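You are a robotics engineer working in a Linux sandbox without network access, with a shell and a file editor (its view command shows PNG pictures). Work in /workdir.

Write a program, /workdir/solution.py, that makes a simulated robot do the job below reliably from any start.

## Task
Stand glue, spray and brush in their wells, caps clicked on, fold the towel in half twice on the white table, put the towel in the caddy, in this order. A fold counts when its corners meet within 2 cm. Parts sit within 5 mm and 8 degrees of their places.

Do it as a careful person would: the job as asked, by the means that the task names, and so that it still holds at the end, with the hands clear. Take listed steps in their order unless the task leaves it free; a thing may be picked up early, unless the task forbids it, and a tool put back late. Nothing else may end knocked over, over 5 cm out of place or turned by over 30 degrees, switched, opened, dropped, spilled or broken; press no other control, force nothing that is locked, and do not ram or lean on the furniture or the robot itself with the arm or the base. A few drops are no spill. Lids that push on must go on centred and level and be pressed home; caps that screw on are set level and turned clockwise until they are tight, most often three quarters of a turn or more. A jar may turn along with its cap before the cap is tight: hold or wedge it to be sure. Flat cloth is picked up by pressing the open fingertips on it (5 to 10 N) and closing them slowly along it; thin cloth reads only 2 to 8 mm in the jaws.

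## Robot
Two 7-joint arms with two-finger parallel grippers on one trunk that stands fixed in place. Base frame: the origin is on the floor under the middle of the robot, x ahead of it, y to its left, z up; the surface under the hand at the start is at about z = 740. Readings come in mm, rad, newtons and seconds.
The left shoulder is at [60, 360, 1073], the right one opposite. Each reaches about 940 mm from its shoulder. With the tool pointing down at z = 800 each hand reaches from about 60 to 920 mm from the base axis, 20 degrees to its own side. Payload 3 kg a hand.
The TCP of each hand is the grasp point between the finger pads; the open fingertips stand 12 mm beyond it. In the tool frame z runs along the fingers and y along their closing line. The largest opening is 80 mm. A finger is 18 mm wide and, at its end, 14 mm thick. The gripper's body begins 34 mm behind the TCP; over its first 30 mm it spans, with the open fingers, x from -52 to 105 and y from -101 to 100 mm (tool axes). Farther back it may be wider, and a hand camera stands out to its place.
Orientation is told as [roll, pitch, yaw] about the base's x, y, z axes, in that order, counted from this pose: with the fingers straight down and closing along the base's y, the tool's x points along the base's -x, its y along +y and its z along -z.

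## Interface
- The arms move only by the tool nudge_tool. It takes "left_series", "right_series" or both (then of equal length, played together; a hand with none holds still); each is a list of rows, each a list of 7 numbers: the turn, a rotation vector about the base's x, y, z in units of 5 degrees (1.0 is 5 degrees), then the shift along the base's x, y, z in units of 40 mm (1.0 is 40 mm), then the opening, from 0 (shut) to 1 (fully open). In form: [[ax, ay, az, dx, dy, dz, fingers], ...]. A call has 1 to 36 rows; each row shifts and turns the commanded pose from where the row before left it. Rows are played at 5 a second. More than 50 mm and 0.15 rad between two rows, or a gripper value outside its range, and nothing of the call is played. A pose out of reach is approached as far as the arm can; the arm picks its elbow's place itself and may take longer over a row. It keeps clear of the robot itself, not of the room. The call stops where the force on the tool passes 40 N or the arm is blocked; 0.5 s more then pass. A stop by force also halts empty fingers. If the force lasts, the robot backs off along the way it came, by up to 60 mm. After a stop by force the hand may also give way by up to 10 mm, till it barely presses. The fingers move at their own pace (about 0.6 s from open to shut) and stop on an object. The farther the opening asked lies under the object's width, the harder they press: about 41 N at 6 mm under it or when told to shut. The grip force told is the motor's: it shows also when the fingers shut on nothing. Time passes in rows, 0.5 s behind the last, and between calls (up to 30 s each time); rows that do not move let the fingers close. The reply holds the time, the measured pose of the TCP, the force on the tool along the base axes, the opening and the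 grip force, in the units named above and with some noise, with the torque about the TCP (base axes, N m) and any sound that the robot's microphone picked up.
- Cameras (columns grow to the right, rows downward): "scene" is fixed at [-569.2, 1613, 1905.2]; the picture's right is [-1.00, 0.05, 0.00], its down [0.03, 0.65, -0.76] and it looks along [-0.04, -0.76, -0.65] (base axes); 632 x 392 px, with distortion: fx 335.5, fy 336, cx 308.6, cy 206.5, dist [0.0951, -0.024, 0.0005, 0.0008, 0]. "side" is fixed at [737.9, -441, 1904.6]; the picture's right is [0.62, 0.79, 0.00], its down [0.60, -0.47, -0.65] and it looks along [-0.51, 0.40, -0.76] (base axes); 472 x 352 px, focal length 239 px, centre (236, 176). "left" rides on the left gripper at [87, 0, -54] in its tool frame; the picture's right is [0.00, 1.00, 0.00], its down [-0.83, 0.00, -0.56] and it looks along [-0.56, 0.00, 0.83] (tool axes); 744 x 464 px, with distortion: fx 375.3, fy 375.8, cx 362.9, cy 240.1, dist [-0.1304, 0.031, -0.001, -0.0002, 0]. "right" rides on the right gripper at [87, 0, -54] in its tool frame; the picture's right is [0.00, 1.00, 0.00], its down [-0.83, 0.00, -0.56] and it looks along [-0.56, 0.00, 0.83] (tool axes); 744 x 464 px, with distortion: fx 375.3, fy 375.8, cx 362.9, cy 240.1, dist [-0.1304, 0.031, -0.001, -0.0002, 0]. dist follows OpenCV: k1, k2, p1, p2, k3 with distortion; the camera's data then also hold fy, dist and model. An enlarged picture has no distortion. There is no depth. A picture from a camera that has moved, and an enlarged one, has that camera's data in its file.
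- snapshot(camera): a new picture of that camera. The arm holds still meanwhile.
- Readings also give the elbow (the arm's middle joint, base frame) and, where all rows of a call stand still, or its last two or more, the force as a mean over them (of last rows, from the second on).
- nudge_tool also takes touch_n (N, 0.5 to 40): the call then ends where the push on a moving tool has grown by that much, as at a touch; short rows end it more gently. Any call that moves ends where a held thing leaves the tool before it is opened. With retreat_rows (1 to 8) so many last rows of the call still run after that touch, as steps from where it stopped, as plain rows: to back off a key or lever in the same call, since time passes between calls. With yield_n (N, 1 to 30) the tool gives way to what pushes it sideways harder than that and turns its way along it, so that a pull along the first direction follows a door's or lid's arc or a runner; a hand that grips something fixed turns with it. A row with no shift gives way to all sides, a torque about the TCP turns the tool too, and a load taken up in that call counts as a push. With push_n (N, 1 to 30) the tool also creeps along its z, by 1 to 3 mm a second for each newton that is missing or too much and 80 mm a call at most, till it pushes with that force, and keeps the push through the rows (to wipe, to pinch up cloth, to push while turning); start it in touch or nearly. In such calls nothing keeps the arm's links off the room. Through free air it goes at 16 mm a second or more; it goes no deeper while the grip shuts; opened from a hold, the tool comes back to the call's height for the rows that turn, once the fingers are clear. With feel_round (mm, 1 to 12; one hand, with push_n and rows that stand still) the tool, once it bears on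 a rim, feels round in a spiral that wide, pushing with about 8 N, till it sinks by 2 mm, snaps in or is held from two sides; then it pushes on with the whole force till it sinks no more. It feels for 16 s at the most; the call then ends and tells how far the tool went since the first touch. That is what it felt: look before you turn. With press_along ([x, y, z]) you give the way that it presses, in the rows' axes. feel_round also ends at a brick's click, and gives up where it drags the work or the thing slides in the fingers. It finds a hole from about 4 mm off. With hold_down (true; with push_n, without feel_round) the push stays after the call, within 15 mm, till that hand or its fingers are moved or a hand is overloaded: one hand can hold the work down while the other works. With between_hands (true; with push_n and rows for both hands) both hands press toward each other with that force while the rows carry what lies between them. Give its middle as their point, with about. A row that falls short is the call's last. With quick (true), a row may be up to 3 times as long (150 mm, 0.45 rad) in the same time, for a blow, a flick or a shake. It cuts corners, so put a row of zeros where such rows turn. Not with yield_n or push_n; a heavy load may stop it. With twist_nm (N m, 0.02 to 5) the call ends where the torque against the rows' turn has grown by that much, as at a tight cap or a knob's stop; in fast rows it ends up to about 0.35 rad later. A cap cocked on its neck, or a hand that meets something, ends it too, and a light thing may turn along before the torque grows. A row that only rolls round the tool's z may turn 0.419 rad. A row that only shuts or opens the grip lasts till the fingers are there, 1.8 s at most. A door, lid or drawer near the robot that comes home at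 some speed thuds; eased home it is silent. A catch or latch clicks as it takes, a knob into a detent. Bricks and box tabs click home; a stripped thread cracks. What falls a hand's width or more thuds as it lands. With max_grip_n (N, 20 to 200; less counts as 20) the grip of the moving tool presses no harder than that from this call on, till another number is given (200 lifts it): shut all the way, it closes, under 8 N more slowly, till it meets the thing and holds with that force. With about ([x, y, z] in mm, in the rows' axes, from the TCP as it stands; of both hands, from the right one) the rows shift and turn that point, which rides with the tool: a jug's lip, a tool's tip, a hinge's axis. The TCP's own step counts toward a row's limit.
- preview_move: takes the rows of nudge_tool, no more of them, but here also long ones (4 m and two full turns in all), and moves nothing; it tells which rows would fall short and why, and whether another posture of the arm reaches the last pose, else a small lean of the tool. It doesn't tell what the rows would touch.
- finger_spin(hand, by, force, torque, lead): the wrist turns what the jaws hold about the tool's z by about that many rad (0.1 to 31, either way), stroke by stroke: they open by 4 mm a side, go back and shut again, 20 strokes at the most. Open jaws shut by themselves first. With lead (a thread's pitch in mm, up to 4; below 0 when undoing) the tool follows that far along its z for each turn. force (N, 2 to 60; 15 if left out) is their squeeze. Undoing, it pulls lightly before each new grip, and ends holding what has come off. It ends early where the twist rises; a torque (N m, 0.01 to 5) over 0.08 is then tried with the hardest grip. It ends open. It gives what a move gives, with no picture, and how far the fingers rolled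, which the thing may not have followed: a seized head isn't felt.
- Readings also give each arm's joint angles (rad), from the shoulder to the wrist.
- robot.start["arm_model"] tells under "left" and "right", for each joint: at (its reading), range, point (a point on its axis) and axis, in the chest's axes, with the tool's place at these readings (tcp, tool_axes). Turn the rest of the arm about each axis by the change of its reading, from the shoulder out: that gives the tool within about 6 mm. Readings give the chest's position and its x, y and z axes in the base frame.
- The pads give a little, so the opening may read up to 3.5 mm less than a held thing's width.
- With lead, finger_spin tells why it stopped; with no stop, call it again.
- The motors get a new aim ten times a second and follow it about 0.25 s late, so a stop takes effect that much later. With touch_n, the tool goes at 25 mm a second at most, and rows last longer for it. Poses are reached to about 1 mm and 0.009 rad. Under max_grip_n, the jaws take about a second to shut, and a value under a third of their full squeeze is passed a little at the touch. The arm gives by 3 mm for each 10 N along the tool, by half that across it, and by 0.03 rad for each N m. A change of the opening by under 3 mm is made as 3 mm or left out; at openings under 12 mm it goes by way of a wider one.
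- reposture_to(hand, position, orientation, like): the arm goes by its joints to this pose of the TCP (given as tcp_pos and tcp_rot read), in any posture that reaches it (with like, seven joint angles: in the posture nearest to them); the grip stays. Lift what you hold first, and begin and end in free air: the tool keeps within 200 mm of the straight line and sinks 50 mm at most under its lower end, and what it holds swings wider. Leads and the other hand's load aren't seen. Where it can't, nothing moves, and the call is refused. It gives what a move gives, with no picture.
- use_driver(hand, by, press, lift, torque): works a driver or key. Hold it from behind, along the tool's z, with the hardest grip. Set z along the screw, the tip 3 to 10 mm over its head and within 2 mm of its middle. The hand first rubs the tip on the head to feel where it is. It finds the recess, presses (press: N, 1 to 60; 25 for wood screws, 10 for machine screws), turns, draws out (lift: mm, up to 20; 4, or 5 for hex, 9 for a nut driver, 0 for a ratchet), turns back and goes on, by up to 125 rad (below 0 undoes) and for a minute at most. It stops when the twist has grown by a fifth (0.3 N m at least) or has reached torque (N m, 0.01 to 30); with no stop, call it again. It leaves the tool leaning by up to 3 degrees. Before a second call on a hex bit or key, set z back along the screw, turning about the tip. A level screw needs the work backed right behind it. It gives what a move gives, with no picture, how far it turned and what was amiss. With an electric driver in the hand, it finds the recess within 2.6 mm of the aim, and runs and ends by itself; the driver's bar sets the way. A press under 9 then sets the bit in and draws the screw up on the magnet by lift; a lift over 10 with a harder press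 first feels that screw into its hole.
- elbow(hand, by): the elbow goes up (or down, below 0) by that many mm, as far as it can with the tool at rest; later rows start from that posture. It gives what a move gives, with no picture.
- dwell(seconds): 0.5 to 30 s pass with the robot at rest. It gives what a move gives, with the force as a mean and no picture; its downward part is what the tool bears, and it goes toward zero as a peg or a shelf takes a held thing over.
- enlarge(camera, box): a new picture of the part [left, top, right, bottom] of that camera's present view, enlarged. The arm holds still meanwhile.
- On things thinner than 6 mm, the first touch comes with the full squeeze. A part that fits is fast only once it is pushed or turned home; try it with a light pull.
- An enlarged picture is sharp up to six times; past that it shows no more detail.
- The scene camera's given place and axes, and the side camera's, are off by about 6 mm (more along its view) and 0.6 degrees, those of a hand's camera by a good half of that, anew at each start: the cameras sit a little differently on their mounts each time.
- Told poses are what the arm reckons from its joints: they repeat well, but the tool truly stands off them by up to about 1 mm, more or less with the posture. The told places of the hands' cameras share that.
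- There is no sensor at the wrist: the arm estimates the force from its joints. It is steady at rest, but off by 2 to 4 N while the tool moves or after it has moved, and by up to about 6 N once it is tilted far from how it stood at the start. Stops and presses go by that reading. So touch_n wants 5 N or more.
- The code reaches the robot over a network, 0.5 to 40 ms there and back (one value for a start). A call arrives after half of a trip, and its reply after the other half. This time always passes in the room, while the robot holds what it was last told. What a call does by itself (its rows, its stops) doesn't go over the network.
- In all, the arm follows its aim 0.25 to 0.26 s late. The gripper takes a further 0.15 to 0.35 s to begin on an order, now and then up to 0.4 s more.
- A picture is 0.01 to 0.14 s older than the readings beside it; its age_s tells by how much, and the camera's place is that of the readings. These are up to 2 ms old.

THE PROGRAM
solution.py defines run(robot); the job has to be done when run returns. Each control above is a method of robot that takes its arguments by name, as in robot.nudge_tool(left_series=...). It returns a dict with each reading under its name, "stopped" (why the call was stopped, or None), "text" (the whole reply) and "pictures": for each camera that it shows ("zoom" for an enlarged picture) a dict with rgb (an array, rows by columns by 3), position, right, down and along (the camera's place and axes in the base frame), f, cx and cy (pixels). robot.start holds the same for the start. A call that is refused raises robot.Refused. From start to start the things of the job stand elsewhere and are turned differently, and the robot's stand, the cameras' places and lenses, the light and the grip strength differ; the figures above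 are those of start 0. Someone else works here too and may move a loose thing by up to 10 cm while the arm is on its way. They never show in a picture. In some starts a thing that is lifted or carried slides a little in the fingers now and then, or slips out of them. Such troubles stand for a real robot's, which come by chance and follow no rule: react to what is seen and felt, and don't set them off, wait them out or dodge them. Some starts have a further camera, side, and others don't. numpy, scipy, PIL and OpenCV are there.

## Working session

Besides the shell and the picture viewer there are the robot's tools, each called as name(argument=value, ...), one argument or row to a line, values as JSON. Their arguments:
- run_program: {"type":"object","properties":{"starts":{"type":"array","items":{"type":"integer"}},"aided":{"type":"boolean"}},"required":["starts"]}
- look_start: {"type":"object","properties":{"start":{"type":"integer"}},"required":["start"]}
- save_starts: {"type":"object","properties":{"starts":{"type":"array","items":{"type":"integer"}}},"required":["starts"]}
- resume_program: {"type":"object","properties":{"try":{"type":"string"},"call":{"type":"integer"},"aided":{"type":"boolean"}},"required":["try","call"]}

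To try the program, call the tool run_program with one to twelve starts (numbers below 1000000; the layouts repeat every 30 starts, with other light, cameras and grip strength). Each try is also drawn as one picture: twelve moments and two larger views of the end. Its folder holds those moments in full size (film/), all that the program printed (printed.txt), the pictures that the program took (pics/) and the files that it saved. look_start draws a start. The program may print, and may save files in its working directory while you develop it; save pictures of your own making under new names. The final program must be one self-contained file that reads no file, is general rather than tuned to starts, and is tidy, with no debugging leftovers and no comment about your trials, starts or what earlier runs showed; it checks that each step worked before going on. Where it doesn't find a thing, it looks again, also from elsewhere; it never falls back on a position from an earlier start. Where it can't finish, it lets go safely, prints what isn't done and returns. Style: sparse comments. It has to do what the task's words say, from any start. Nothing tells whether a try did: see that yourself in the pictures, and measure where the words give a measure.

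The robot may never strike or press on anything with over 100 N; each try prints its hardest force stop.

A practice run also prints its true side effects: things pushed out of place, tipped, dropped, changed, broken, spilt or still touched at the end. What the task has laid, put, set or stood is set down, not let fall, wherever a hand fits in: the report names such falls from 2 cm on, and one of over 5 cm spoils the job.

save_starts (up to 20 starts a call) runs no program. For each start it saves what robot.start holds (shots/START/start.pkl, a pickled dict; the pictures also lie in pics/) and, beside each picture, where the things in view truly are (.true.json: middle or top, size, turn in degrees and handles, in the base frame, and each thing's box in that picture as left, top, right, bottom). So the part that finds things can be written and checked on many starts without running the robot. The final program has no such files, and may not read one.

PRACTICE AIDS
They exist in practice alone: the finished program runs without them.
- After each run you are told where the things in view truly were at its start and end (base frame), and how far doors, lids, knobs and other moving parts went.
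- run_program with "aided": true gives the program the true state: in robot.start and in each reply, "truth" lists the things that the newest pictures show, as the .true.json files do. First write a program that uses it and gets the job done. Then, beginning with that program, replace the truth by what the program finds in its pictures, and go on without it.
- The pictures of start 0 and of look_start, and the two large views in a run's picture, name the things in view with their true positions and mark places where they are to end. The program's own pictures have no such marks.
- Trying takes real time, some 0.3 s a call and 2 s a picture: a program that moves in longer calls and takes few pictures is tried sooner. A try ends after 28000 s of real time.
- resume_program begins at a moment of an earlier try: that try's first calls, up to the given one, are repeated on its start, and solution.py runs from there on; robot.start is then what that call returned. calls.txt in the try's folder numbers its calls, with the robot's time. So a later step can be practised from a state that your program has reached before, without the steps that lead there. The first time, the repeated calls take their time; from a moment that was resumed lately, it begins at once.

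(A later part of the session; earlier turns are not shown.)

```bash
cd /workdir; ls; ls dev; cat dev/e63.py; cat src/g_fold.py
```

```text
dev
pics
runs
shots
solution.py
src
start0
view
an107.py
an33.py
an33b.py
base0.py
cal0.py
cap.py
counter
crop.py
d2.py
dbg.py
e1.py
e10.py
e11.py
e12.py
e13.py
e14.py
e15.py
e16.py
e17.py
e18.py
e19.py
e2.py
e20.py
e21.py
e22.py
e23.py
e24.py
e25.py
e26.py
e27.py
e28.py
e29.py
e3.py
e30.py
e31.py
e32.py
e33.py
e34.py
e35.py
e36.py
e37.py
e38.py
e39.py
e4.py
e40.py
e40b.py
e41.py
e42.py
e43.py
e44.py
e45.py
e46.py
e47.py
e48.py
e49.py
e5.py
e50.py
e51.py
e52.py
e53.py
e54.py
e55.py
e56.py
e57.py
e58.py
e59.py
e6.py
e60.py
e61.py
e62.py
e63.py
e7.py
e8.py
e9.py
ed.py
fit0.py
fit1.py
fit2.py
fit3.py
fl.sh
full.py
hf.py
last.sh
layout.py
layout2.py
lg.sh
lib.py
lint.py
mk.sh
mont.py
old
old_g_fold.py
rect.py
rl.sh
rs.py
sl.sh
sm.py
t1.py
t10.py
t11.py
t12.py
t13.py
t14.py
t15.py
t16.py
t17.py
t18.py
t19.py
t2.py
t20.py
t21.py
t22.py
t23.py
t3.py
t4.py
t5.py
t6.py
t7.py
t8.py
t9.py
tips.py
tl.sh
tops.py
tops2.py
truth0.py
tw.py
tw2.py
xp.py
def zj(g, note, h='left'):
    z = g.call('enlarge', camera=h, box=[233, 170, 493, 462])['pictures']['zoom']['rgb']; cv2.imwrite('pic_%03d_%s.jpg' % (_N[0], note), np.clip(255 * (z[..., ::-1] / 200.) ** 0.6, 0, 255).astype(np.uint8))
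V = dict(a=dict(up=782, down=762, jaw=34), b=dict(up=796, down=774, jaw=28), c=dict(up=775, down=761, jaw=44))
def trial(f, s, name):
    g = f.rig; v = V[name]
    middle, across, span = f.midline(s, s.lengthwise(), (38, 12))
    P = lambda z: abreast(at(middle, z), across, span, LEAN); c = tc(g)
    marks = f.hover(P(PRESS + 3), 41)
    f.bear('right', *marks['right'], 11)
    g.grip('right', 0, max_grip_n=20); g.shift('right', 18 * UP, speed=40)
    f.bear('left', *marks['left'], 12)
    g.grip('left', 0, max_grip_n=20); take(g, c, 'shut')
    g.play([P(v['up'])], speed=60); take(g, c, 'up'); zj(g, name + '1')
    g.grip('left', v['jaw'])
    g.play([{'left': P(v['down'])['left']}], speed=60); take(g, c, 'open'); zj(g, name + '2')
    g.grip('left', 0, max_grip_n=20); take(g, c, 'again')
    g.play([P(v['up'] + 5)], speed=60); take(g, c, 'up2'); zj(g, name + '3')
    def let_go(hands, jaw, away):
        g.play([{h: (None, None, 30) for h in HANDS}])
        g.play([{h: (g.aim[h][0] + d,) for h in HANDS} for d in ((10, 0, 0), (20, 0, 12), (45, 0, 35))], speed=100)
    f.let_go = let_go
    f.fold(middle, across, span, LEAN); rel(g, 'PACKET')
    s = f.look(420); log('FOLDED 2', s.shaped(2), f.even(s))
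def main(robot):
    g, b = resumed(robot); f = Folder(b)
    b.loose = true_bench(g).loose; b.done = set(); name = variant(list(V))
    g.stand_by("left"); look = f.look
    def limited(*a):
        if g.read['time'] > 280 and not X.get('strip'): raise Failed('late')
        return look(*a)
    f.look = limited; curl = f.curl
    f.curl = lambda s: curl(s) if g.read['time'] < 200 else 0
    s = f.spread(f.look()); X['strip'] = 1; f.first_fold(s)
    trial(f, f.look(420), name)

    # ------------------------------------------------------------ folding

    def midline(self, sheet, way, insets):
        """Middle, heading and length of the line across `way` that halves the towel, less an inset at each end."""
        far, near = sheet.ends(way)
        left, right = ((far[h] + near[h]) / 2 for h in HANDS)
        left, right = left + insets[0] * unit(right - left), right + insets[1] * unit(left - right)
        return (left + right) / 2, heading(left - right) % 360, norm(left - right)

    def fold(self, middle, across, span, lean):
        """Lifts the towel by its midline, turns it parallel to the table's edge and lays it down; tells if both hands kept it."""
        rig = self.rig
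        lane = span, lean, 70 - span / 2, 930, max(self.bench.near + 240, 550)
        top, over = at(middle, 930), vec(480, next(self.over_edge(*lane))[0]["left"][0][1] - span / 2, 930)
        self.go([abreast(top, across, span, lean) | {"speed": 110}]
                + [abreast(top + f * (over - top), across + f * (90 - across), span, lean)
                   for f in np.linspace(0, 1, 2 + int(abs(across - 90) / 16))[1:]], speed=130, spin=0.11)
        log('HANG', [rig.width(h) for h in HANDS]); rel(rig, 'hang')  #D
        kept = self.holding(HANDS)
        legs = next((legs for legs in self.over_edge(*lane) if rig.can(legs, 40)), None) or next(self.over_edge(*lane))
        log('  lane', round(legs[0]['left'][0][1] - span / 2), [angles(h, *legs[1][h]).round().tolist() for h in HANDS], 'beyond', round(self.bench.near - legs[1]['left'][0][0]))  #D
        stop = rig.play(legs, speed=130, spin=0.11) if kept else True
        if stop:
            rig.play(legs[-4:], speed=130, spin=0.11)
        log('LAID', stop); rel(rig, 'laid')  #D
        kept = self.holding(HANDS)
        self.place = (rig.aim["left"][0] + rig.aim["right"][0]) / 2 - (70, 0, 0)
        self.let_go(HANDS, 30, (10, 0, 0))
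        return kept

    def hover(self, poses, jaw):
        """Stops just over the poses; returns for each hand where to aim and the force that it reads in free air."""
        rig = self.rig
        self.go(self.approach(poses) + [{h: (p + 14 * UP, None, jaw) for h, (p, _) in poses.items()} | {"speed": 100}])
        return {h: (p + np.clip(rig.aim[h][0] - rig.pos(h), -2, 2), rig.force(h)[2]) for h, (p, _) in poses.items()}

    def bear(self, h, p, free, force):
        """Sets the fingertips on the cloth with a force."""
        rig = self.rig
        if p is not None:
            rig.move(h, p + UP, speed=30)
        for _ in range(3):
            surplus = rig.force(h)[2] - free - force
            if abs(surplus) < 2:
                break
            rig.shift(h, 0.36 * surplus * UP, speed=25)

    def first_fold(self, sheet):
        middle, across, span = self.midline(sheet, sheet.axis(vec(1, 0, 0)), (16, 16))
        poses = abreast(at(middle, PRESS), across, span, (0, 0))
        mark('fold1', [p for p, _ in poses.values()]); c = tc(self.rig)  #D
        if not self.nip(poses, 44):
            self.let_go(HANDS)
            return False
        kept = self.fold(middle, across, span, (0, 0))
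        pairlog(self.rig, c, across)  #D
        return kept

    def bite(self, middle, across, span, choosy):
        """Pinches up both ends of the strip's midline; lets go again unless the left jaws tell of both layers."""
        rig, jaw = self.rig, 41
        poses = abreast(at(middle, PRESS + 3), across, span, LEAN)
        mark('fold2', [p for p, _ in poses.values()]); c = tc(self.rig)  #D
        marks = self.hover(poses, jaw)
        self.bear("right", *marks["right"], 11)
        rig.grip("right", 0, max_grip_n=20)
        down = {"right": rig.aim["right"]}
        rig.shift("right", 18 * UP, speed=40)
        self.bear("left", *marks["left"], 12)
        rig.grip("left", 0, max_grip_n=20)
        take(rig, c, 'left')  #D
        down["left"] = rig.aim["left"]
        rig.play([abreast(at(middle, 775), across, span, LEAN)], speed=60)
        take(rig, c, 'up')  #D
        if self.holding(HANDS) and (3.45 < rig.width("left") < 4.7 or not choosy):
            return True
        rig.play([down], speed=40)
        self.let_go(HANDS, jaw)
        take(rig, c, 'back')  #D
        return False

    def second_fold(self, sheet):
        for attempt in range(5):
            middle, across, span = self.midline(sheet, sheet.lengthwise(), (38, 12))
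            if self.bite(middle, across, span, attempt < 4):
                kept = self.fold(middle, across, span, LEAN)
                rel(self.rig, 'PACKET')  #D
                return kept
            sheet = self.look(420)
            log('AGAIN', sheet.shaped(1), sheet.sides.round(), sheet.blunt().round())  #D
            if not sheet.shaped(1):
                break
        return False

    def even(self, packet):
        """Whether the layers end together at the packet's open corner, and lie down there."""
        corner, slack = min(packet.box, key=lambda p: p @ vec(1, -1, 0)), self.slack()
        log('EVEN', packet.sides.round(1), round(packet.ragged(corner)), round(100 * packet.creased(corner), 1), 'slack', round(slack, 1))  #D
        return (packet.sides.sum() < 325.5 + slack / 2 and packet.ragged(corner) < 9 + slack
                and packet.creased(corner) < 0.031 + slack / 800 and self.rise(packet, [corner], 330, 145, -12, FULL) < 13 + slack)

    def attempt(self):
        """Spreads the towel and folds it twice; tells if that came out even, and opens it again if not."""
        sheet = self.spread(self.look())
        log('FLAT at call', _N[0], self.rig.read['time'])  #D
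        kept = self.first_fold(sheet)
        sheet = self.look(420)
        log('FOLDED 1 at call', _N[0], kept, sheet.shaped(1), sheet.sides.round(), round(sheet.area, 3), sheet.blunt().round())  #D
        if kept and sheet.shaped(1) and self.curl(sheet) < 11 + self.slack():
            kept = self.second_fold(sheet)
            sheet = self.look(420)
            log('FOLDED 2 at call', _N[0], kept, sheet.shaped(2), sheet.sides.round(), round(sheet.area, 3), sheet.blunt().round())  #D
            if kept and sheet.shaped(2) and self.even(sheet):
                return True
        if sheet.shaped(1, 4) or sheet.shaped(2, 4):
            self.unfold(sheet)
        return False

    def run(self):
        mishaps = 0
        while self.slack() < PATIENCE:
            try:
                if self.attempt():
                    return
            except Failed as trouble:
                log('NOTE mishap', trouble)  #D
                mishaps += 1
                if mishaps > 3:
                    raise
                self.rig.set_down()
        raise Failed("the towel could not be folded evenly")
```

```bash
cd /workdir; cat src/f_towel.py
```

```text
# ---------------------------------------------------------------- the towel's outline

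WIDTH = 315.0
PRESS = 751.0
PATIENCE = 9.0
LEAN = (-19, -19)


class Tip:
    """A point of the outline that juts out, with the two straight stretches that leave it."""

    def __init__(self, border, k):
        self.p, self.arms, self.runs, middles, wobble = border[k], [], [], [], []
        for way in (1, -1):
            side = border[(k + way * np.arange(6, 345)) % len(border)]
            middle = side[:30].mean(0)
            arm = np.linalg.svd(side[:30] - middle)[2][0]
            arm *= np.sign(arm @ (middle - self.p))
            wobble.append(np.std((side[:30] - middle) @ np.cross(arm, UP)))
            bends = [abs((side[:n] - side[0]) @ np.cross(unit(side[n] - side[0]), UP)).max() > 2.5 + n / 60
                     for n in range(20, len(side), 4)]
            self.runs.append(side[16 + 4 * (bends + [True]).index(True)] - self.p)
            self.arms.append(arm)
            middles.append(middle)
        self.angle = (heading(self.arms[1]) - heading(self.arms[0])) % 360
        along = np.linalg.lstsq(np.c_[self.arms[0], -self.arms[1]], middles[1] - middles[0], rcond=None)[0]
        self.blunt = np.linalg.norm(border - middles[0] - along[0] * self.arms[0], axis=1).min()
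        self.wobble = max(wobble)
        self.chance = (0.1 + 0.85 * math.exp(-((self.angle - 90) / 15) ** 2) * math.exp(-(self.wobble / 2.5) ** 2))

    def normal(self, k):
        return np.cross(self.arms[k], UP) * (1 - 2 * k)

    def holds(self):
        """Places to nip it, each with the way out over the edge and its worth."""
        out = -unit(self.arms[0] + self.arms[1])
        along = 18 / math.tan(math.radians(min(self.angle, 100) / 2))
        beside = [(self.p + along * self.arms[k], self.normal(k), 1.0) for k in (0, 1)]
        return beside + [(self.p - 4 * out, out, 0.85)]


class Sheet:
    """The towel's outline on the table, counter-clockwise in steps of a millimetre."""

    def __init__(self, view, chart, blob, whole):
        self.view, self.whole, self.area = view, whole, blob.sum() * chart.cell ** 2 / WIDTH ** 2
        self.middle = at(chart.place(np.argwhere(blob).mean(0)[::-1])[0], 0)
        line = ndimage.gaussian_filter1d(np.pad(chart.place(outline(blob)), ((0, 0), (0, 1))), 1.5, axis=0, mode="wrap")
        way = np.r_[0, np.cumsum(np.linalg.norm(np.diff(line, axis=0), axis=1))]
        self.border = np.column_stack([np.interp(np.arange(way[-1]), way, column) for column in line.T])
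        self.tips = [Tip(self.border, k) for k in self.bends(22, 145)]
        self.box = np.pad(cv2.boxPoints(cv2.minAreaRect(self.border[:, :2].astype(np.float32))), ((0, 0), (0, 1))).astype(float)
        self.sides = np.sort([norm(self.box[k] - self.box[1]) for k in (0, 2)])
        self.corners = np.array([self.border[np.argmax(self.border @ (b - self.box.mean(0)))] for b in self.box])

    def bends(self, arm, angle):
        """Where the outline, taken over arms of that length, juts out with less than that angle."""
        ahead, behind = (np.roll(self.border, k, 0) - self.border for k in (-arm, arm))
        bend = np.degrees(np.arctan2(behind[:, 1], behind[:, 0]) - np.arctan2(ahead[:, 1], ahead[:, 0])) % 360
        return np.flatnonzero((bend == ndimage.minimum_filter1d(bend, 2 * arm - 3, mode="wrap")) & (bend < angle))

    def ragged(self, corner):
        """How far apart the corners of the layers are that show near a corner."""
        tips = [p for p in self.border[self.bends(4, 152)] if norm(p - corner) < 70]
        return max((norm(a - b) for a, b in itertools.combinations(tips, 2)), default=0.0)

    def creased(self, corner):
        """The steepest shading on the cloth near a corner."""
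        chart = Chart(corner[:2] - 90, corner[:2] + 90, 1.0)
        light = cv2.GaussianBlur(np.log(self.view.sample(self.view.image, chart.points(TABLE + 5)).mean(2) + 0.02), (0, 0), 1.5)
        cloth = cv2.fillPoly(np.zeros(light.shape, np.uint8), [chart.index(self.border)[:, ::-1].astype(np.int32)], 1)
        return np.percentile(np.hypot(*np.gradient(light))[ndimage.distance_transform_edt(cloth) > 9], 99)

    def grazing(self, out):
        """How far the outline goes in a direction, and how far the ray that grazes it there runs for each mm that it falls."""
        reach = (self.border @ out).max()
        return vec(reach, (reach - self.view.eye @ out) / (self.view.eye[2] - TABLE - 2))

    def squared(self, corner):
        """Where the straight parts of the two sides that lead to a corner would meet."""
        k = np.linalg.norm(self.border - corner, axis=1).argmin()
        lines = [cv2.fitLine(self.border[(k + way * np.arange(22, 110)) % len(self.border), :2].astype(np.float32),
                             cv2.DIST_L1, 0, 0.01, 0.01)[:, 0] for way in (1, -1)]
        along = np.linalg.lstsq(np.c_[lines[0][:2], -lines[1][:2]], lines[1][2:] - lines[0][2:], rcond=None)[0]
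        return at(lines[0][2:] + along[0] * lines[0][:2], 0)

    def ends(self, way):
        """The far and the near corners along a way, each by the hand on whose side it lies."""
        corners = sorted(map(self.squared, self.corners), key=lambda p: -p @ way)
        return [dict(zip(HANDS, sorted(pair, key=lambda p: p @ np.cross(way, UP)))) for pair in (corners[:2], corners[2:])]

    def axis(self, wish):
        """The direction of a side that comes nearest to the wished one."""
        return max((unit(a - b) for a, b in zip(self.box, np.roll(self.box, 1, 0))), key=lambda way: way @ wish)

    def lengthwise(self):
        way = unit(max((self.box[k] - self.box[1] for k in (0, 2)), key=norm))
        return way if way[1] > 0 else -way

    def blunt(self):
        """How far each corner falls short of the rectangle round the towel."""
        return np.linalg.norm(self.box - self.corners, axis=1)

    def shear(self):
        far, near = self.ends(self.axis(vec(1, 0, 0)))
        return sum(near[h] - far[h] for h in HANDS) @ unit(far["left"] - far["right"] + near["left"] - near["right"]) / 2

    def shaped(self, folds, slack=1.0):
        """Whether it has the size of a towel with so many even folds."""
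        sides = WIDTH / vec(1 + (folds > 0), 1 + (folds > 1))
        return (abs(self.sides - sides - 1.5).max() < 9 * slack and self.area * 2 ** folds > 1 - 0.07 * slack
                and self.blunt().max() < 45 * slack)


def find_sheet(view, far, z=TABLE + 2, reach=400):
    chart = Chart(view.eye[:2] - reach, (min(view.eye[0] + reach, far), view.eye[1] + reach), 1.0)
    level = chart.points(z)
    orange = view.sample(255 * view.tones["orange"].astype(np.uint8), level) > 127
    found = blobs(cv2.morphologyEx(orange.astype(np.uint8), cv2.MORPH_CLOSE, np.ones((3, 3))), 6000)
    if not found:
        return None
    unseen = ndimage.binary_dilation(view.sample(view.open.astype(np.uint8), level) == 0, iterations=4)
    return Sheet(view, chart, ndimage.binary_fill_holes(found[0]), not (unseen & found[0]).any())


# ---------------------------------------------------------------- handling the towel

def nip_axes(out, side, tilt=0.0, dip=3.0):
    """Fingers closing across an edge that faces `out`, the outer one lower, the camera to the left (1) or right (-1)."""
    return turn(np.cross(UP, out), dip) @ tool(heading(out) - 90 * side, tilt)


def gap(poses, opening=44):
    """The least distance between the two hands."""
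    left, right = (p + hand_points(opening) @ axes.T for p, axes in poses.values())
    return cKDTree(left).query(right, distance_upper_bound=60)[0].min()


def abreast(middle, across, span, tilts, turns=(0, 0)):
    """Both hands with their cameras outward; `across` is the heading from the right one to the left one."""
    return {h: (middle + SIDE[h] * toward(across) * span / 2, tool(across - 180 * (h == "left") + turns[k], tilts[k]))
            for k, h in enumerate(HANDS)}


def raised(poses, z, apart=0.0):
    middle = np.mean([p for p, _ in poses.values()], 0)
    return {h: (at(p + apart * unit(p - middle), z), axes) for h, (p, axes) in poses.items()}


class Folder:
    def __init__(self, bench):
        self.bench, self.rig = bench, bench.rig
        self.place = vec(bench.near + 220, -230, 0)
        self.start = max(bench.near + 20, 372)
        self.side = next((y for y in range(70, -150, -5) if self.side_fits(y)), -150)
        self.laid, self.began = False, self.rig.read["time"]

    # ------------------------------------------------------------ room and reach

    def fits(self, h, p, axes, opening=44):
        if not (within_reach(h, p, axes) and within_reach(h, at(p, 860), axes)):
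            return False
        skin = hand_points(opening)
        points = p + skin @ axes.T
        fingers = skin[:, 2] > -12
        return (self.bench.caddy.level(points[fingers], 8).max() == TABLE and points[fingers, 0].min() > self.bench.near + 2
                and self.bench.headroom(points[~fingers], self.bench.things(), 10) > 5)

    def side_fits(self, y):
        """Whether the towel's left side, and the left hand on it, stay clear of the caddy."""
        side = np.linspace((self.start - 20, y, PRESS), (self.start + WIDTH + 40, y, PRESS), 14)
        return self.bench.caddy.level(side, 22).max() == TABLE and all(
            self.bench.room((p + (0, 10, 12), tool(-90)), 44, self.bench.things(), 15) > 5 for p in side)

    def leaning(self, middle, across, span):
        """The least outward lean that keeps the wrists apart and the hands within reach."""
        least = np.clip((250 - span) / 8, 0, 17)
        options = [(-min(least + extra, 20), -least) for extra in (0, 6, 12, 18)]
        return next((tilts for tilts in options if within_reach("left", *abreast(middle, across, span, tilts)["left"])), options[-1])

    def grips(self, h, holds, yaw, least):
        """Poses for nipping at one of the holds, each with its worth, the best first."""
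        found = []
        for (p, out, worth), side in itertools.product(holds, (-1, 1)):
            change = abs(wrap(heading(out) - 90 * side - yaw))
            if change < 100:
                for tilt in (-least, -least - 9, -20):
                    pose = (at(p - 12 * out, PRESS - 0.1 * tilt), nip_axes(out, side, max(tilt, -20), 1))
                    if self.fits(h, *pose):
                        found.append((worth * (1 - (change / 200) ** 2), pose))
                        break
        return sorted(found, key=lambda grip: -grip[0])

    # ------------------------------------------------------------ looking and gripping

    def make_way(self, h):
        self.part()
        self.rig.straighten(OTHER[h])
        self.rig.stand_by(OTHER[h])
        self.rig.straighten(h)

    def look(self, height=500):
        self.make_way("right")
        around = itertools.cycle([(0, 0, 0), (0, -200, 0), (0, 200, 0)])
        for attempt in range(5):
            p = np.clip(self.place, (400, -450, 0), (620, 50, 0))
            view = self.bench.overlook("right", p, min(height + 60 * attempt, 600), 90 - 45 * (attempt % 3))
            sheet = find_sheet(view, self.bench.far)
            self.place = sheet.middle if sheet else vec(self.bench.near + 220, -230, 0) + next(around)
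            if sheet and sheet.whole:
                draw_sheet(self.rig, view, sheet)  #D
                return sheet
        raise Failed("the towel was not found")

    def approach(self, poses):
        return self.rig.glide(raised(poses, 890, 25)) + [raised(poses, 815)]

    def go(self, legs, **options):
        stop = self.rig.play(legs, **options)
        if stop:
            raise Failed(f"the hands were stopped: {stop}")

    def press(self, poses, jaw, force=8):
        """Sets the open fingertips on the cloth with about 8 N."""
        rig = self.rig
        self.go(self.approach(poses) + [{h: (p + 14 * UP, None, jaw) for h, (p, _) in poses.items()} | {"speed": 100}])
        lag = {h: np.clip(rig.aim[h][0] - rig.pos(h), -2, 2) for h in poses}
        free = {h: rig.force(h)[2] for h in poses}
        rig.play([{h: (p + lag[h] + 3.5 * UP,) for h, (p, _) in poses.items()}], speed=30)
        push = {h: rig.force(h)[2] - free[h] for h in poses}
        rig.play([{h: (rig.aim[h][0] + (0.3 * (push[h] - force) if push[h] > 4.5 else -1.1 - 0.3 * force) * UP,) for h in poses}], speed=25)
        X['before'] = {h: round(rig.force(h)[2] - free[h], 1) for h in poses}  #D

    def nip(self, poses, jaw=40, force=8):
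        """Pinches the cloth up; returns whether every hand holds it."""
        rig = self.rig
        self.press(poses, jaw, force)
        rig.play([{h: (None, None, 0) for h in poses}], max_grip_n=40)
        rig.play([{h: (rig.aim[h][0] + 3 * UP, None, 0) for h in poses}, {**{h: () for h in poses}, "rows": 2}], max_grip_n=200)
        niplog(rig, poses, X['before'])  #D
        return self.holding(poses)

    def holding(self, hands):
        return all(self.rig.width(h) > 0.8 for h in hands)

    def let_go(self, hands, jaw=30, away=(0, 0, 0)):
        rig = self.rig
        rig.play([{h: (None, None, jaw) for h in hands}])
        rig.play([{h: (rig.aim[h][0] + away,) for h in hands},
                  {h: (at(rig.aim[h][0] + away, max(rig.aim[h][0][2], 795)),) for h in hands}], speed=100)

    def part(self):
        """Takes the hands up and apart."""
        rig = self.rig
        if max(rig.aim[h][0][2] for h in HANDS) < 880:
            rig.play([{h: (p + (0, -40 * (h == "right"), 0), axes) for h, (p, axes) in raised(rig.aim, 890, 15).items()}])

    # ------------------------------------------------------------ spreading

    def lay(self, span, tilts, y, top, end, rolls, beyond):
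        edge, low = self.bench.near, max(815, top - 190)
        path = [(min(edge + 140, self.rig.aim["right"][0][0]), top, 0.5), *[(edge - beyond, top, 1)] * 4, (edge - beyond, top - 105, 1),
                (edge + 110, low, 1), (edge + 150, max(810, low - 30), 0.9), (end - 62, 795, 0.45), (end - 22, 772, 0.2), (end, 762, 0)]
        return [{h: (p, turn((0, 1, 0), part * roll) @ axes)
                 for roll, (h, (p, axes)) in zip(rolls, abreast(vec(x, y, z), 90, span, tilts).items())} for x, z, part in path]

    def lane_fits(self, legs):
        """Whether the left hand, and the cloth's side beside it, pass the caddy."""
        poses = [leg["left"] for leg in legs]
        between = [pose for a, b in zip(poses, poses[1:]) for pose in sweep("left", a, b, 3)]
        side = np.linspace(at(poses[1][0], PRESS), at(poses[-1][0], PRESS), 14) + (20, 18, 0)
        return (self.bench.caddy.level(side, 18).max() == TABLE
                and all(self.bench.room(pose, 30, self.bench.things(), 12) > 5 for pose in between))

    def over_edge(self, span, lean, y, top, end):
        """Ways to let the hanging cloth down beyond the table's edge and draw it over that, which keeps its hems straight."""
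        for beyond, rolls, tilts in itertools.product((35, 22, 10), ((25, 45), (45, 45), (10, 55)),
                                                      (lean, (lean[0] / 2, 1.2 * lean[1]), (-20, lean[1]))):
            lanes = [self.lay(span, tilts, lane, top, end, rolls, beyond) for lane in np.arange(max(y, -399), -400, -10)]
            yield next(filter(self.lane_fits, lanes), lanes[-1])

    def drape(self, poses, length, end, ways=()):
        """Draws the hanging cloth over the table toward the robot, then away from it, and leaves it there."""
        rig, top = self.rig, TABLE + length + 25
        x = max(end - length - 110, 280)
        rig.play([poses(590, top + 5), poses(590, top + 5) | {"rows": 4}, poses(530, top - 35), poses(450, top - 80),
                  poses(375, top - 150), poses(x + 40, top - 40), poses(x, top + 5)], speed=200)
        path = [(x + 40, top - 30), (x + 130, top - 50), (end - 55, 798), (end - 25, 778), (end, 768)]
        legs = next((legs for legs in ways if self.holding(HANDS) and rig.can(legs, 40)), None)
        log('DRAPE', 'edge' if legs else 'plain')  #D
        if not legs or rig.play(legs, speed=160, spin=0.11):
            rig.play([poses(*point) for point in path], speed=220)
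        laid = {h: (p + (3, 0, 0), axes) for h, (p, axes) in rig.aim.items() if h in poses(0, 0)}
        self.let_go(laid, away=(20, 0, 0))
        self.iron(lambda ahead, z: {h: (at(p + (20 + ahead, 0, 0), z), axes) for h, (p, axes) in laid.items()})

    def iron(self, poses, back=35):
        """The front fingertip skims the cloth, turns over what is folded back from a crease, and presses it flat."""
        def tip(ahead, z, speed):
            return {h: (p + 5 * abs(axes[2, 2] + 1) ** 0.5 * UP, axes, 44) for h, (p, axes) in poses(ahead - 36, z).items()} | {"speed": speed}

        self.rig.play([tip(-back, 795, 150), tip(-back, 762, 100), tip(5 - back, 756.5, 30), tip(-8, 756.5, 40), tip(5, 758, 40),
                       tip(15, 753, 25), tip(15, 753, 25), tip(15, 815, 120)])

    def smooth(self, corner, out, blunt):
        """Strokes out a corner that is turned up."""
        for h in HANDS[::-1]:
            for _, (p, axes) in self.grips(h, [(corner - 22 * out, out, 1)], easy_yaw(h, corner), 0)[:1]:
                mark('smooth', [p])  #D
                self.make_way(h)
                self.go(self.approach({h: (p - 40 * out, axes)}))
                return self.iron(lambda ahead, z: {h: (at(corner + (ahead - 12) * out, z), axes)}, 1.45 * blunt + 3)

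    def by_one(self, pose, **nip):
        """Hangs the towel from one place, which leaves a true corner trailing."""
        rig, end, y = self.rig, min(self.start + 440, self.bench.far - 85), self.side - WIDTH / 2
        mark('one', [pose[0]])  #D
        if not self.nip({"right": pose}, **nip):
            self.let_go(["right"])
            return False
        rig.move("right", at(pose[0], 900))
        rig.play([{"right": pose} for pose in sweep("right", rig.aim["right"], (vec(420, y, 1080), tool(90)))])
        self.drape(lambda x, z: {"right": (vec(x, y, z), tool(90))}, 380, end)
        self.place, self.laid = vec(end - 210, y, 0), True
        return True

    def by_tip(self, sheet):
        for tip in sorted(sheet.tips, key=lambda tip: -tip.chance - norm(tip.p - sheet.middle) / 200):
            for _, pose in self.grips("right", tip.holds(), 50, 0)[:1]:
                return self.by_one(pose)
        raise Failed("no part of the towel can be gripped")

    def unfold(self, sheet):
        """Hangs a folded towel from the open corner of its top layer alone."""
        corner = min(sheet.corners, key=lambda p: p @ vec(2, -1, 0))
        p = at(corner + 42 * unit(sheet.middle - corner), PRESS + 2)
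        return any(self.by_one((p, tool(90)), jaw=jaw, force=force) for jaw, force in ((30, 6), (40, 8)))

    def pairs(self, sheet):
        """Pairs of holds with how much nearer to flat the towel is likely to get by them."""
        square = abs(sheet.sides - WIDTH).max() < 15 and sheet.area > 0.8
        chance = {tip: max(tip.chance, square * (0.9 - np.linalg.norm(sheet.box - tip.p, axis=1).min() / 80))
                  * (1 if not self.laid or tip.p[0] < sheet.middle[0] else 0.7) for tip in sheet.tips}
        for a, b in itertools.combinations(sheet.tips, 2):
            span = norm(a.p - b.p)
            joined = any(norm(one.p + run - other.p) < 25 for one, other in ((a, b), (b, a)) for run in one.runs)
            both = chance[a] * chance[b]
            worth = (0.25 * max(chance[a], chance[b]) + 0.05) * min(span / WIDTH, 1)
            if abs(span - WIDTH + 5) < 20 and (joined or square):
                worth += max(both, 0.4 * max(chance[a], chance[b]))
            else:
                worth += both * (0.15 if span > WIDTH + 15 else 0.5)
            yield worth, a.holds(), b.holds()
        for tip, k in itertools.product(sheet.tips, (0, 1)):
            length, along = norm(tip.runs[k]), unit(tip.runs[k])
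            if 150 < length < WIDTH + 10:
                out = np.cross(along, UP) * (1 - 2 * k)
                yield 0.75 * chance[tip] * length / WIDTH, tip.holds(), [(tip.p + (length - 15) * along, out, 1.0)]

    def best_pair(self, sheet):
        rig, found = self.rig, []
        for worth, *pair in self.pairs(sheet):
            for holds in (pair, pair[::-1]):
                line = holds[0][0][0] - holds[1][0][0]
                skew = wrap(heading(line) - 90)
                if norm(line) > 125 and abs(skew) < 108:
                    least = np.clip((250 - norm(line)) / 8, 0, 17)
                    grips = [self.grips(h, options, skew - 90 * SIDE[h], least) for h, options in zip(HANDS, holds)]
                    both = [(worth * a * b * (1 - (skew / 400) ** 2), {"left": left, "right": right})
                            for (a, left), (b, right) in itertools.product(*grips)]
                    found += sorted((each for each in both if gap(each[1]) > 18), key=lambda each: -each[0])[:3]
        for worth, poses in sorted(found, key=lambda pair: -pair[0])[:24]:
            if rig.can(self.approach(poses) + [poses] + self.hoist(poses), 120):
                log('  pair', round(worth, 2))  #D
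                return poses
        return None

    def hoist(self, poses):
        """Legs that lift both hands from their holds to side by side over the free part of the table."""
        left, right = (p for p, _ in poses.values())
        across, span = 90 + wrap(heading(left - right) - 90), norm(left - right)
        own = [angles(h, *poses[h]) for h in HANDS]
        middle = vec(430, self.side - max(span, WIDTH) / 2, 1060)
        first = np.r_[(left + right)[:2] / 2, 830, across, span, own[0][1], own[1][1],
                      wrap(own[0][0] - across + 180), wrap(own[1][0] - across)]
        last = np.r_[middle, 90, span, self.leaning(middle, 90, span), 0, 0]
        return [abreast(q[:3], q[3], q[4], q[5:7], q[7:]) for q in np.linspace(first, last, 4)]

    def by_pair(self, poses):
        """Lifts the towel by two holds, draws it taut between them and lays it down again."""
        rig = self.rig
        mark('two', [p for p, _ in poses.values()])  #D
        if not self.nip(poses):
            return self.let_go(HANDS)
        rig.play(self.hoist(poses), spin=0.12)
        middle, span = (rig.aim["left"][0] + rig.aim["right"][0]) / 2, norm(rig.aim["left"][0] - rig.aim["right"][0])
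        last = np.r_[middle, 90, span, self.leaning(middle, 90, span)]
        rig.play([abreast(last[:3], 90, 1.45 * WIDTH, last[5:7])], touch_n=7)
        if not self.holding(HANDS): log('NOTE lost')  #D
        taut = norm(rig.pos("left") - rig.pos("right"))
        log('TAUT', round(span), round(taut), rig.force('left'), rig.force('right'), rig.width('left'), rig.width('right'))  #D
        span = min(taut - 8, self.side - self.bench.right - 125)
        y = min(self.side - 15 - span / 2, max(self.side - WIDTH / 2 - 20, self.bench.right + 125 + span / 2))
        length = math.hypot(300, max(0, 290 - taut)) if taut < 340 else 260
        end = self.start + min(length - 10, 320)
        tilts = self.leaning(vec(end, y, 762), 90, span)
        rig.play([abreast(last[:3], 90, span, last[5:7])], speed=60)
        ways = itertools.islice(self.over_edge(span, tilts, y, 1070, end), 9 * (abs(taut - 285) < 15))
        self.drape(lambda x, z: abreast(vec(x, y, z), 90, span, tilts), length, end, ways)
        self.place, self.laid = vec(end - 135, y, 0), True

    def rise(self, sheet, corners, back, height, tilt, jaw):
        """How high the highest of some corners stands, from a second, low view across the towel."""
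        target, way = np.mean(corners, 0), sheet.axis(vec(1, 0, 0))
        out = unit(target - sheet.middle)
        axes = tool(heading(out), tilt)
        pose = at(target - back * out, TABLE + height) - axes @ LENS, axes
        if self.rig.reaches("right", self.rig.route("right", self.rig.aim["right"], pose, 900)):
            self.rig.travel("right", *pose, jaw, height=900)
            seen = find_sheet(self.rig.look("right"), self.bench.far, reach=520)
            if seen:
                diagonals = [unit(sum(np.sign((p - sheet.middle) @ side) * side for side in (way, np.cross(UP, way)))) for p in corners]
                log('RISE', [round(2 + np.divide(*(seen.grazing(d) - sheet.grazing(d))), 1) for d in diagonals], [I(p[:2]) for p in corners])  #D
                return 2 + max(np.divide(*(seen.grazing(d) - sheet.grazing(d))) for d in diagonals)
        log('NOTE no rise view')  #D
        return 0.0

    def curl(self, sheet):
        """How high the near corners stand, which will end on the outside of the folds."""
        way = sheet.axis(vec(1, 0, 0))
        corners = sorted(sheet.box, key=lambda p: p @ way)[:2]
        return self.rise(sheet, corners, min(390, 775 - np.mean(corners, 0)[0]), 280, 0, 0)

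    def slack(self):
        """The longer the work lasts, the less is asked of it."""
        return (self.rig.read["time"] - self.began) / 300

    def spread(self, sheet):
        """Works on the towel until it lies flat and open, with its near corners lying down."""
        stroked, flaws = False, 0
        while self.slack() < PATIENCE:
            flat, blunt = sheet.shaped(0), sheet.blunt()
            cornered = flat and blunt.max() < 15 + self.slack()
            if cornered and abs(sheet.shear()) < 11 + flaws and self.curl(sheet) < 7 + flaws:
                return sheet
            flaws += cornered
            stroked = flat and not (cornered or stroked)
            if stroked:
                for corner, short in zip(sheet.box[blunt >= 15], blunt[blunt >= 15]):
                    self.smooth(corner, unit(corner - sheet.middle), short)
            elif poses := self.best_pair(sheet):
                self.by_pair(poses)
            else:
                self.by_tip(sheet)
            sheet = self.look()
        raise Failed("the towel could not be spread out")
```

```bash
cd /workdir; ls runs | tail -3; ls runs/*121* | head -30; for d in runs/*121*/*/; do echo "== $d"; grep -hE "VAR|STRIP|TAKE|REL hang|REL PACKET|EVEN|FOLDED 2|RISE" $d/printed.txt | tail -12 | cut -c1-260; done
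```

```text
121_start69
121_start72
121_start74
runs/121_start40:
calls.txt
film
film.png
log.txt
pic_084_b1.jpg
pic_088_b2.jpg
pic_093_b3.jpg
pics
printed.txt
solution.py
top_01.jpg
top_02.jpg
top_03.jpg
top_04.jpg
top_05.jpg

runs/121_start49:
calls.txt
film
film.png
log.txt
pic_103_b1.jpg
pic_107_b2.jpg
pic_112_b3.jpg
pics
printed.txt
solution.py
top_01.jpg
top_02.jpg
== runs/121_start40/film/
== runs/121_start40/pics/
== runs/121_start49/film/
== runs/121_start49/pics/
== runs/121_start52/film/
== runs/121_start52/pics/
== runs/121_start57/film/
== runs/121_start57/pics/
== runs/121_start59/film/
== runs/121_start59/pics/
== runs/121_start60/film/
== runs/121_start60/pics/
== runs/121_start61/film/
== runs/121_start61/pics/
== runs/121_start64/film/
== runs/121_start64/pics/
== runs/121_start67/film/
== runs/121_start67/pics/
== runs/121_start69/film/
== runs/121_start69/pics/
== runs/121_start72/film/
== runs/121_start72/pics/
== runs/121_start74/film/
== runs/121_start74/pics/grep: runs/121_start40/film//printed.txt: No such file or directory
grep: runs/121_start40/pics//printed.txt: No such file or directory
grep: runs/121_start49/film//printed.txt: No such file or directory
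grep: runs/121_start49/pics//printed.txt: No such file or directory
grep: runs/121_start52/film//printed.txt: No such file or directory
grep: runs/121_start52/pics//printed.txt: No such file or directory
grep: runs/121_start57/film//printed.txt: No such file or directory
grep: runs/121_start57/pics//printed.txt: No such file or directory
grep: runs/121_start59/film//printed.txt: No such file or directory
grep: runs/121_start59/pics//printed.txt: No such file or directory
grep: runs/121_start60/film//printed.txt: No such file or directory
grep: runs/121_start60/pics//printed.txt: No such file or directory
grep: runs/121_start61/film//printed.txt: No such file or directory
grep: runs/121_start61/pics//printed.txt: No such file or directory
grep: runs/121_start64/film//printed.txt: No such file or directory
grep: runs/121_start64/pics//printed.txt: No such file or directory
grep: runs/121_start67/film//printed.txt: No such file or directory
grep: runs/121_start67/pics//printed.txt: No such file or directory
grep: runs/121_start69/film//printed.txt: No such file or directory
grep: runs/121_start69/pics//printed.txt: No such file or directory
grep: runs/121_start72/film//printed.txt: No such file or directory
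grep: runs/121_start72/pics//printed.txt: No such file or directory
grep: runs/121_start74/film//printed.txt: No such file or directory
grep: runs/121_start74/pics//printed.txt: No such file or directory
```

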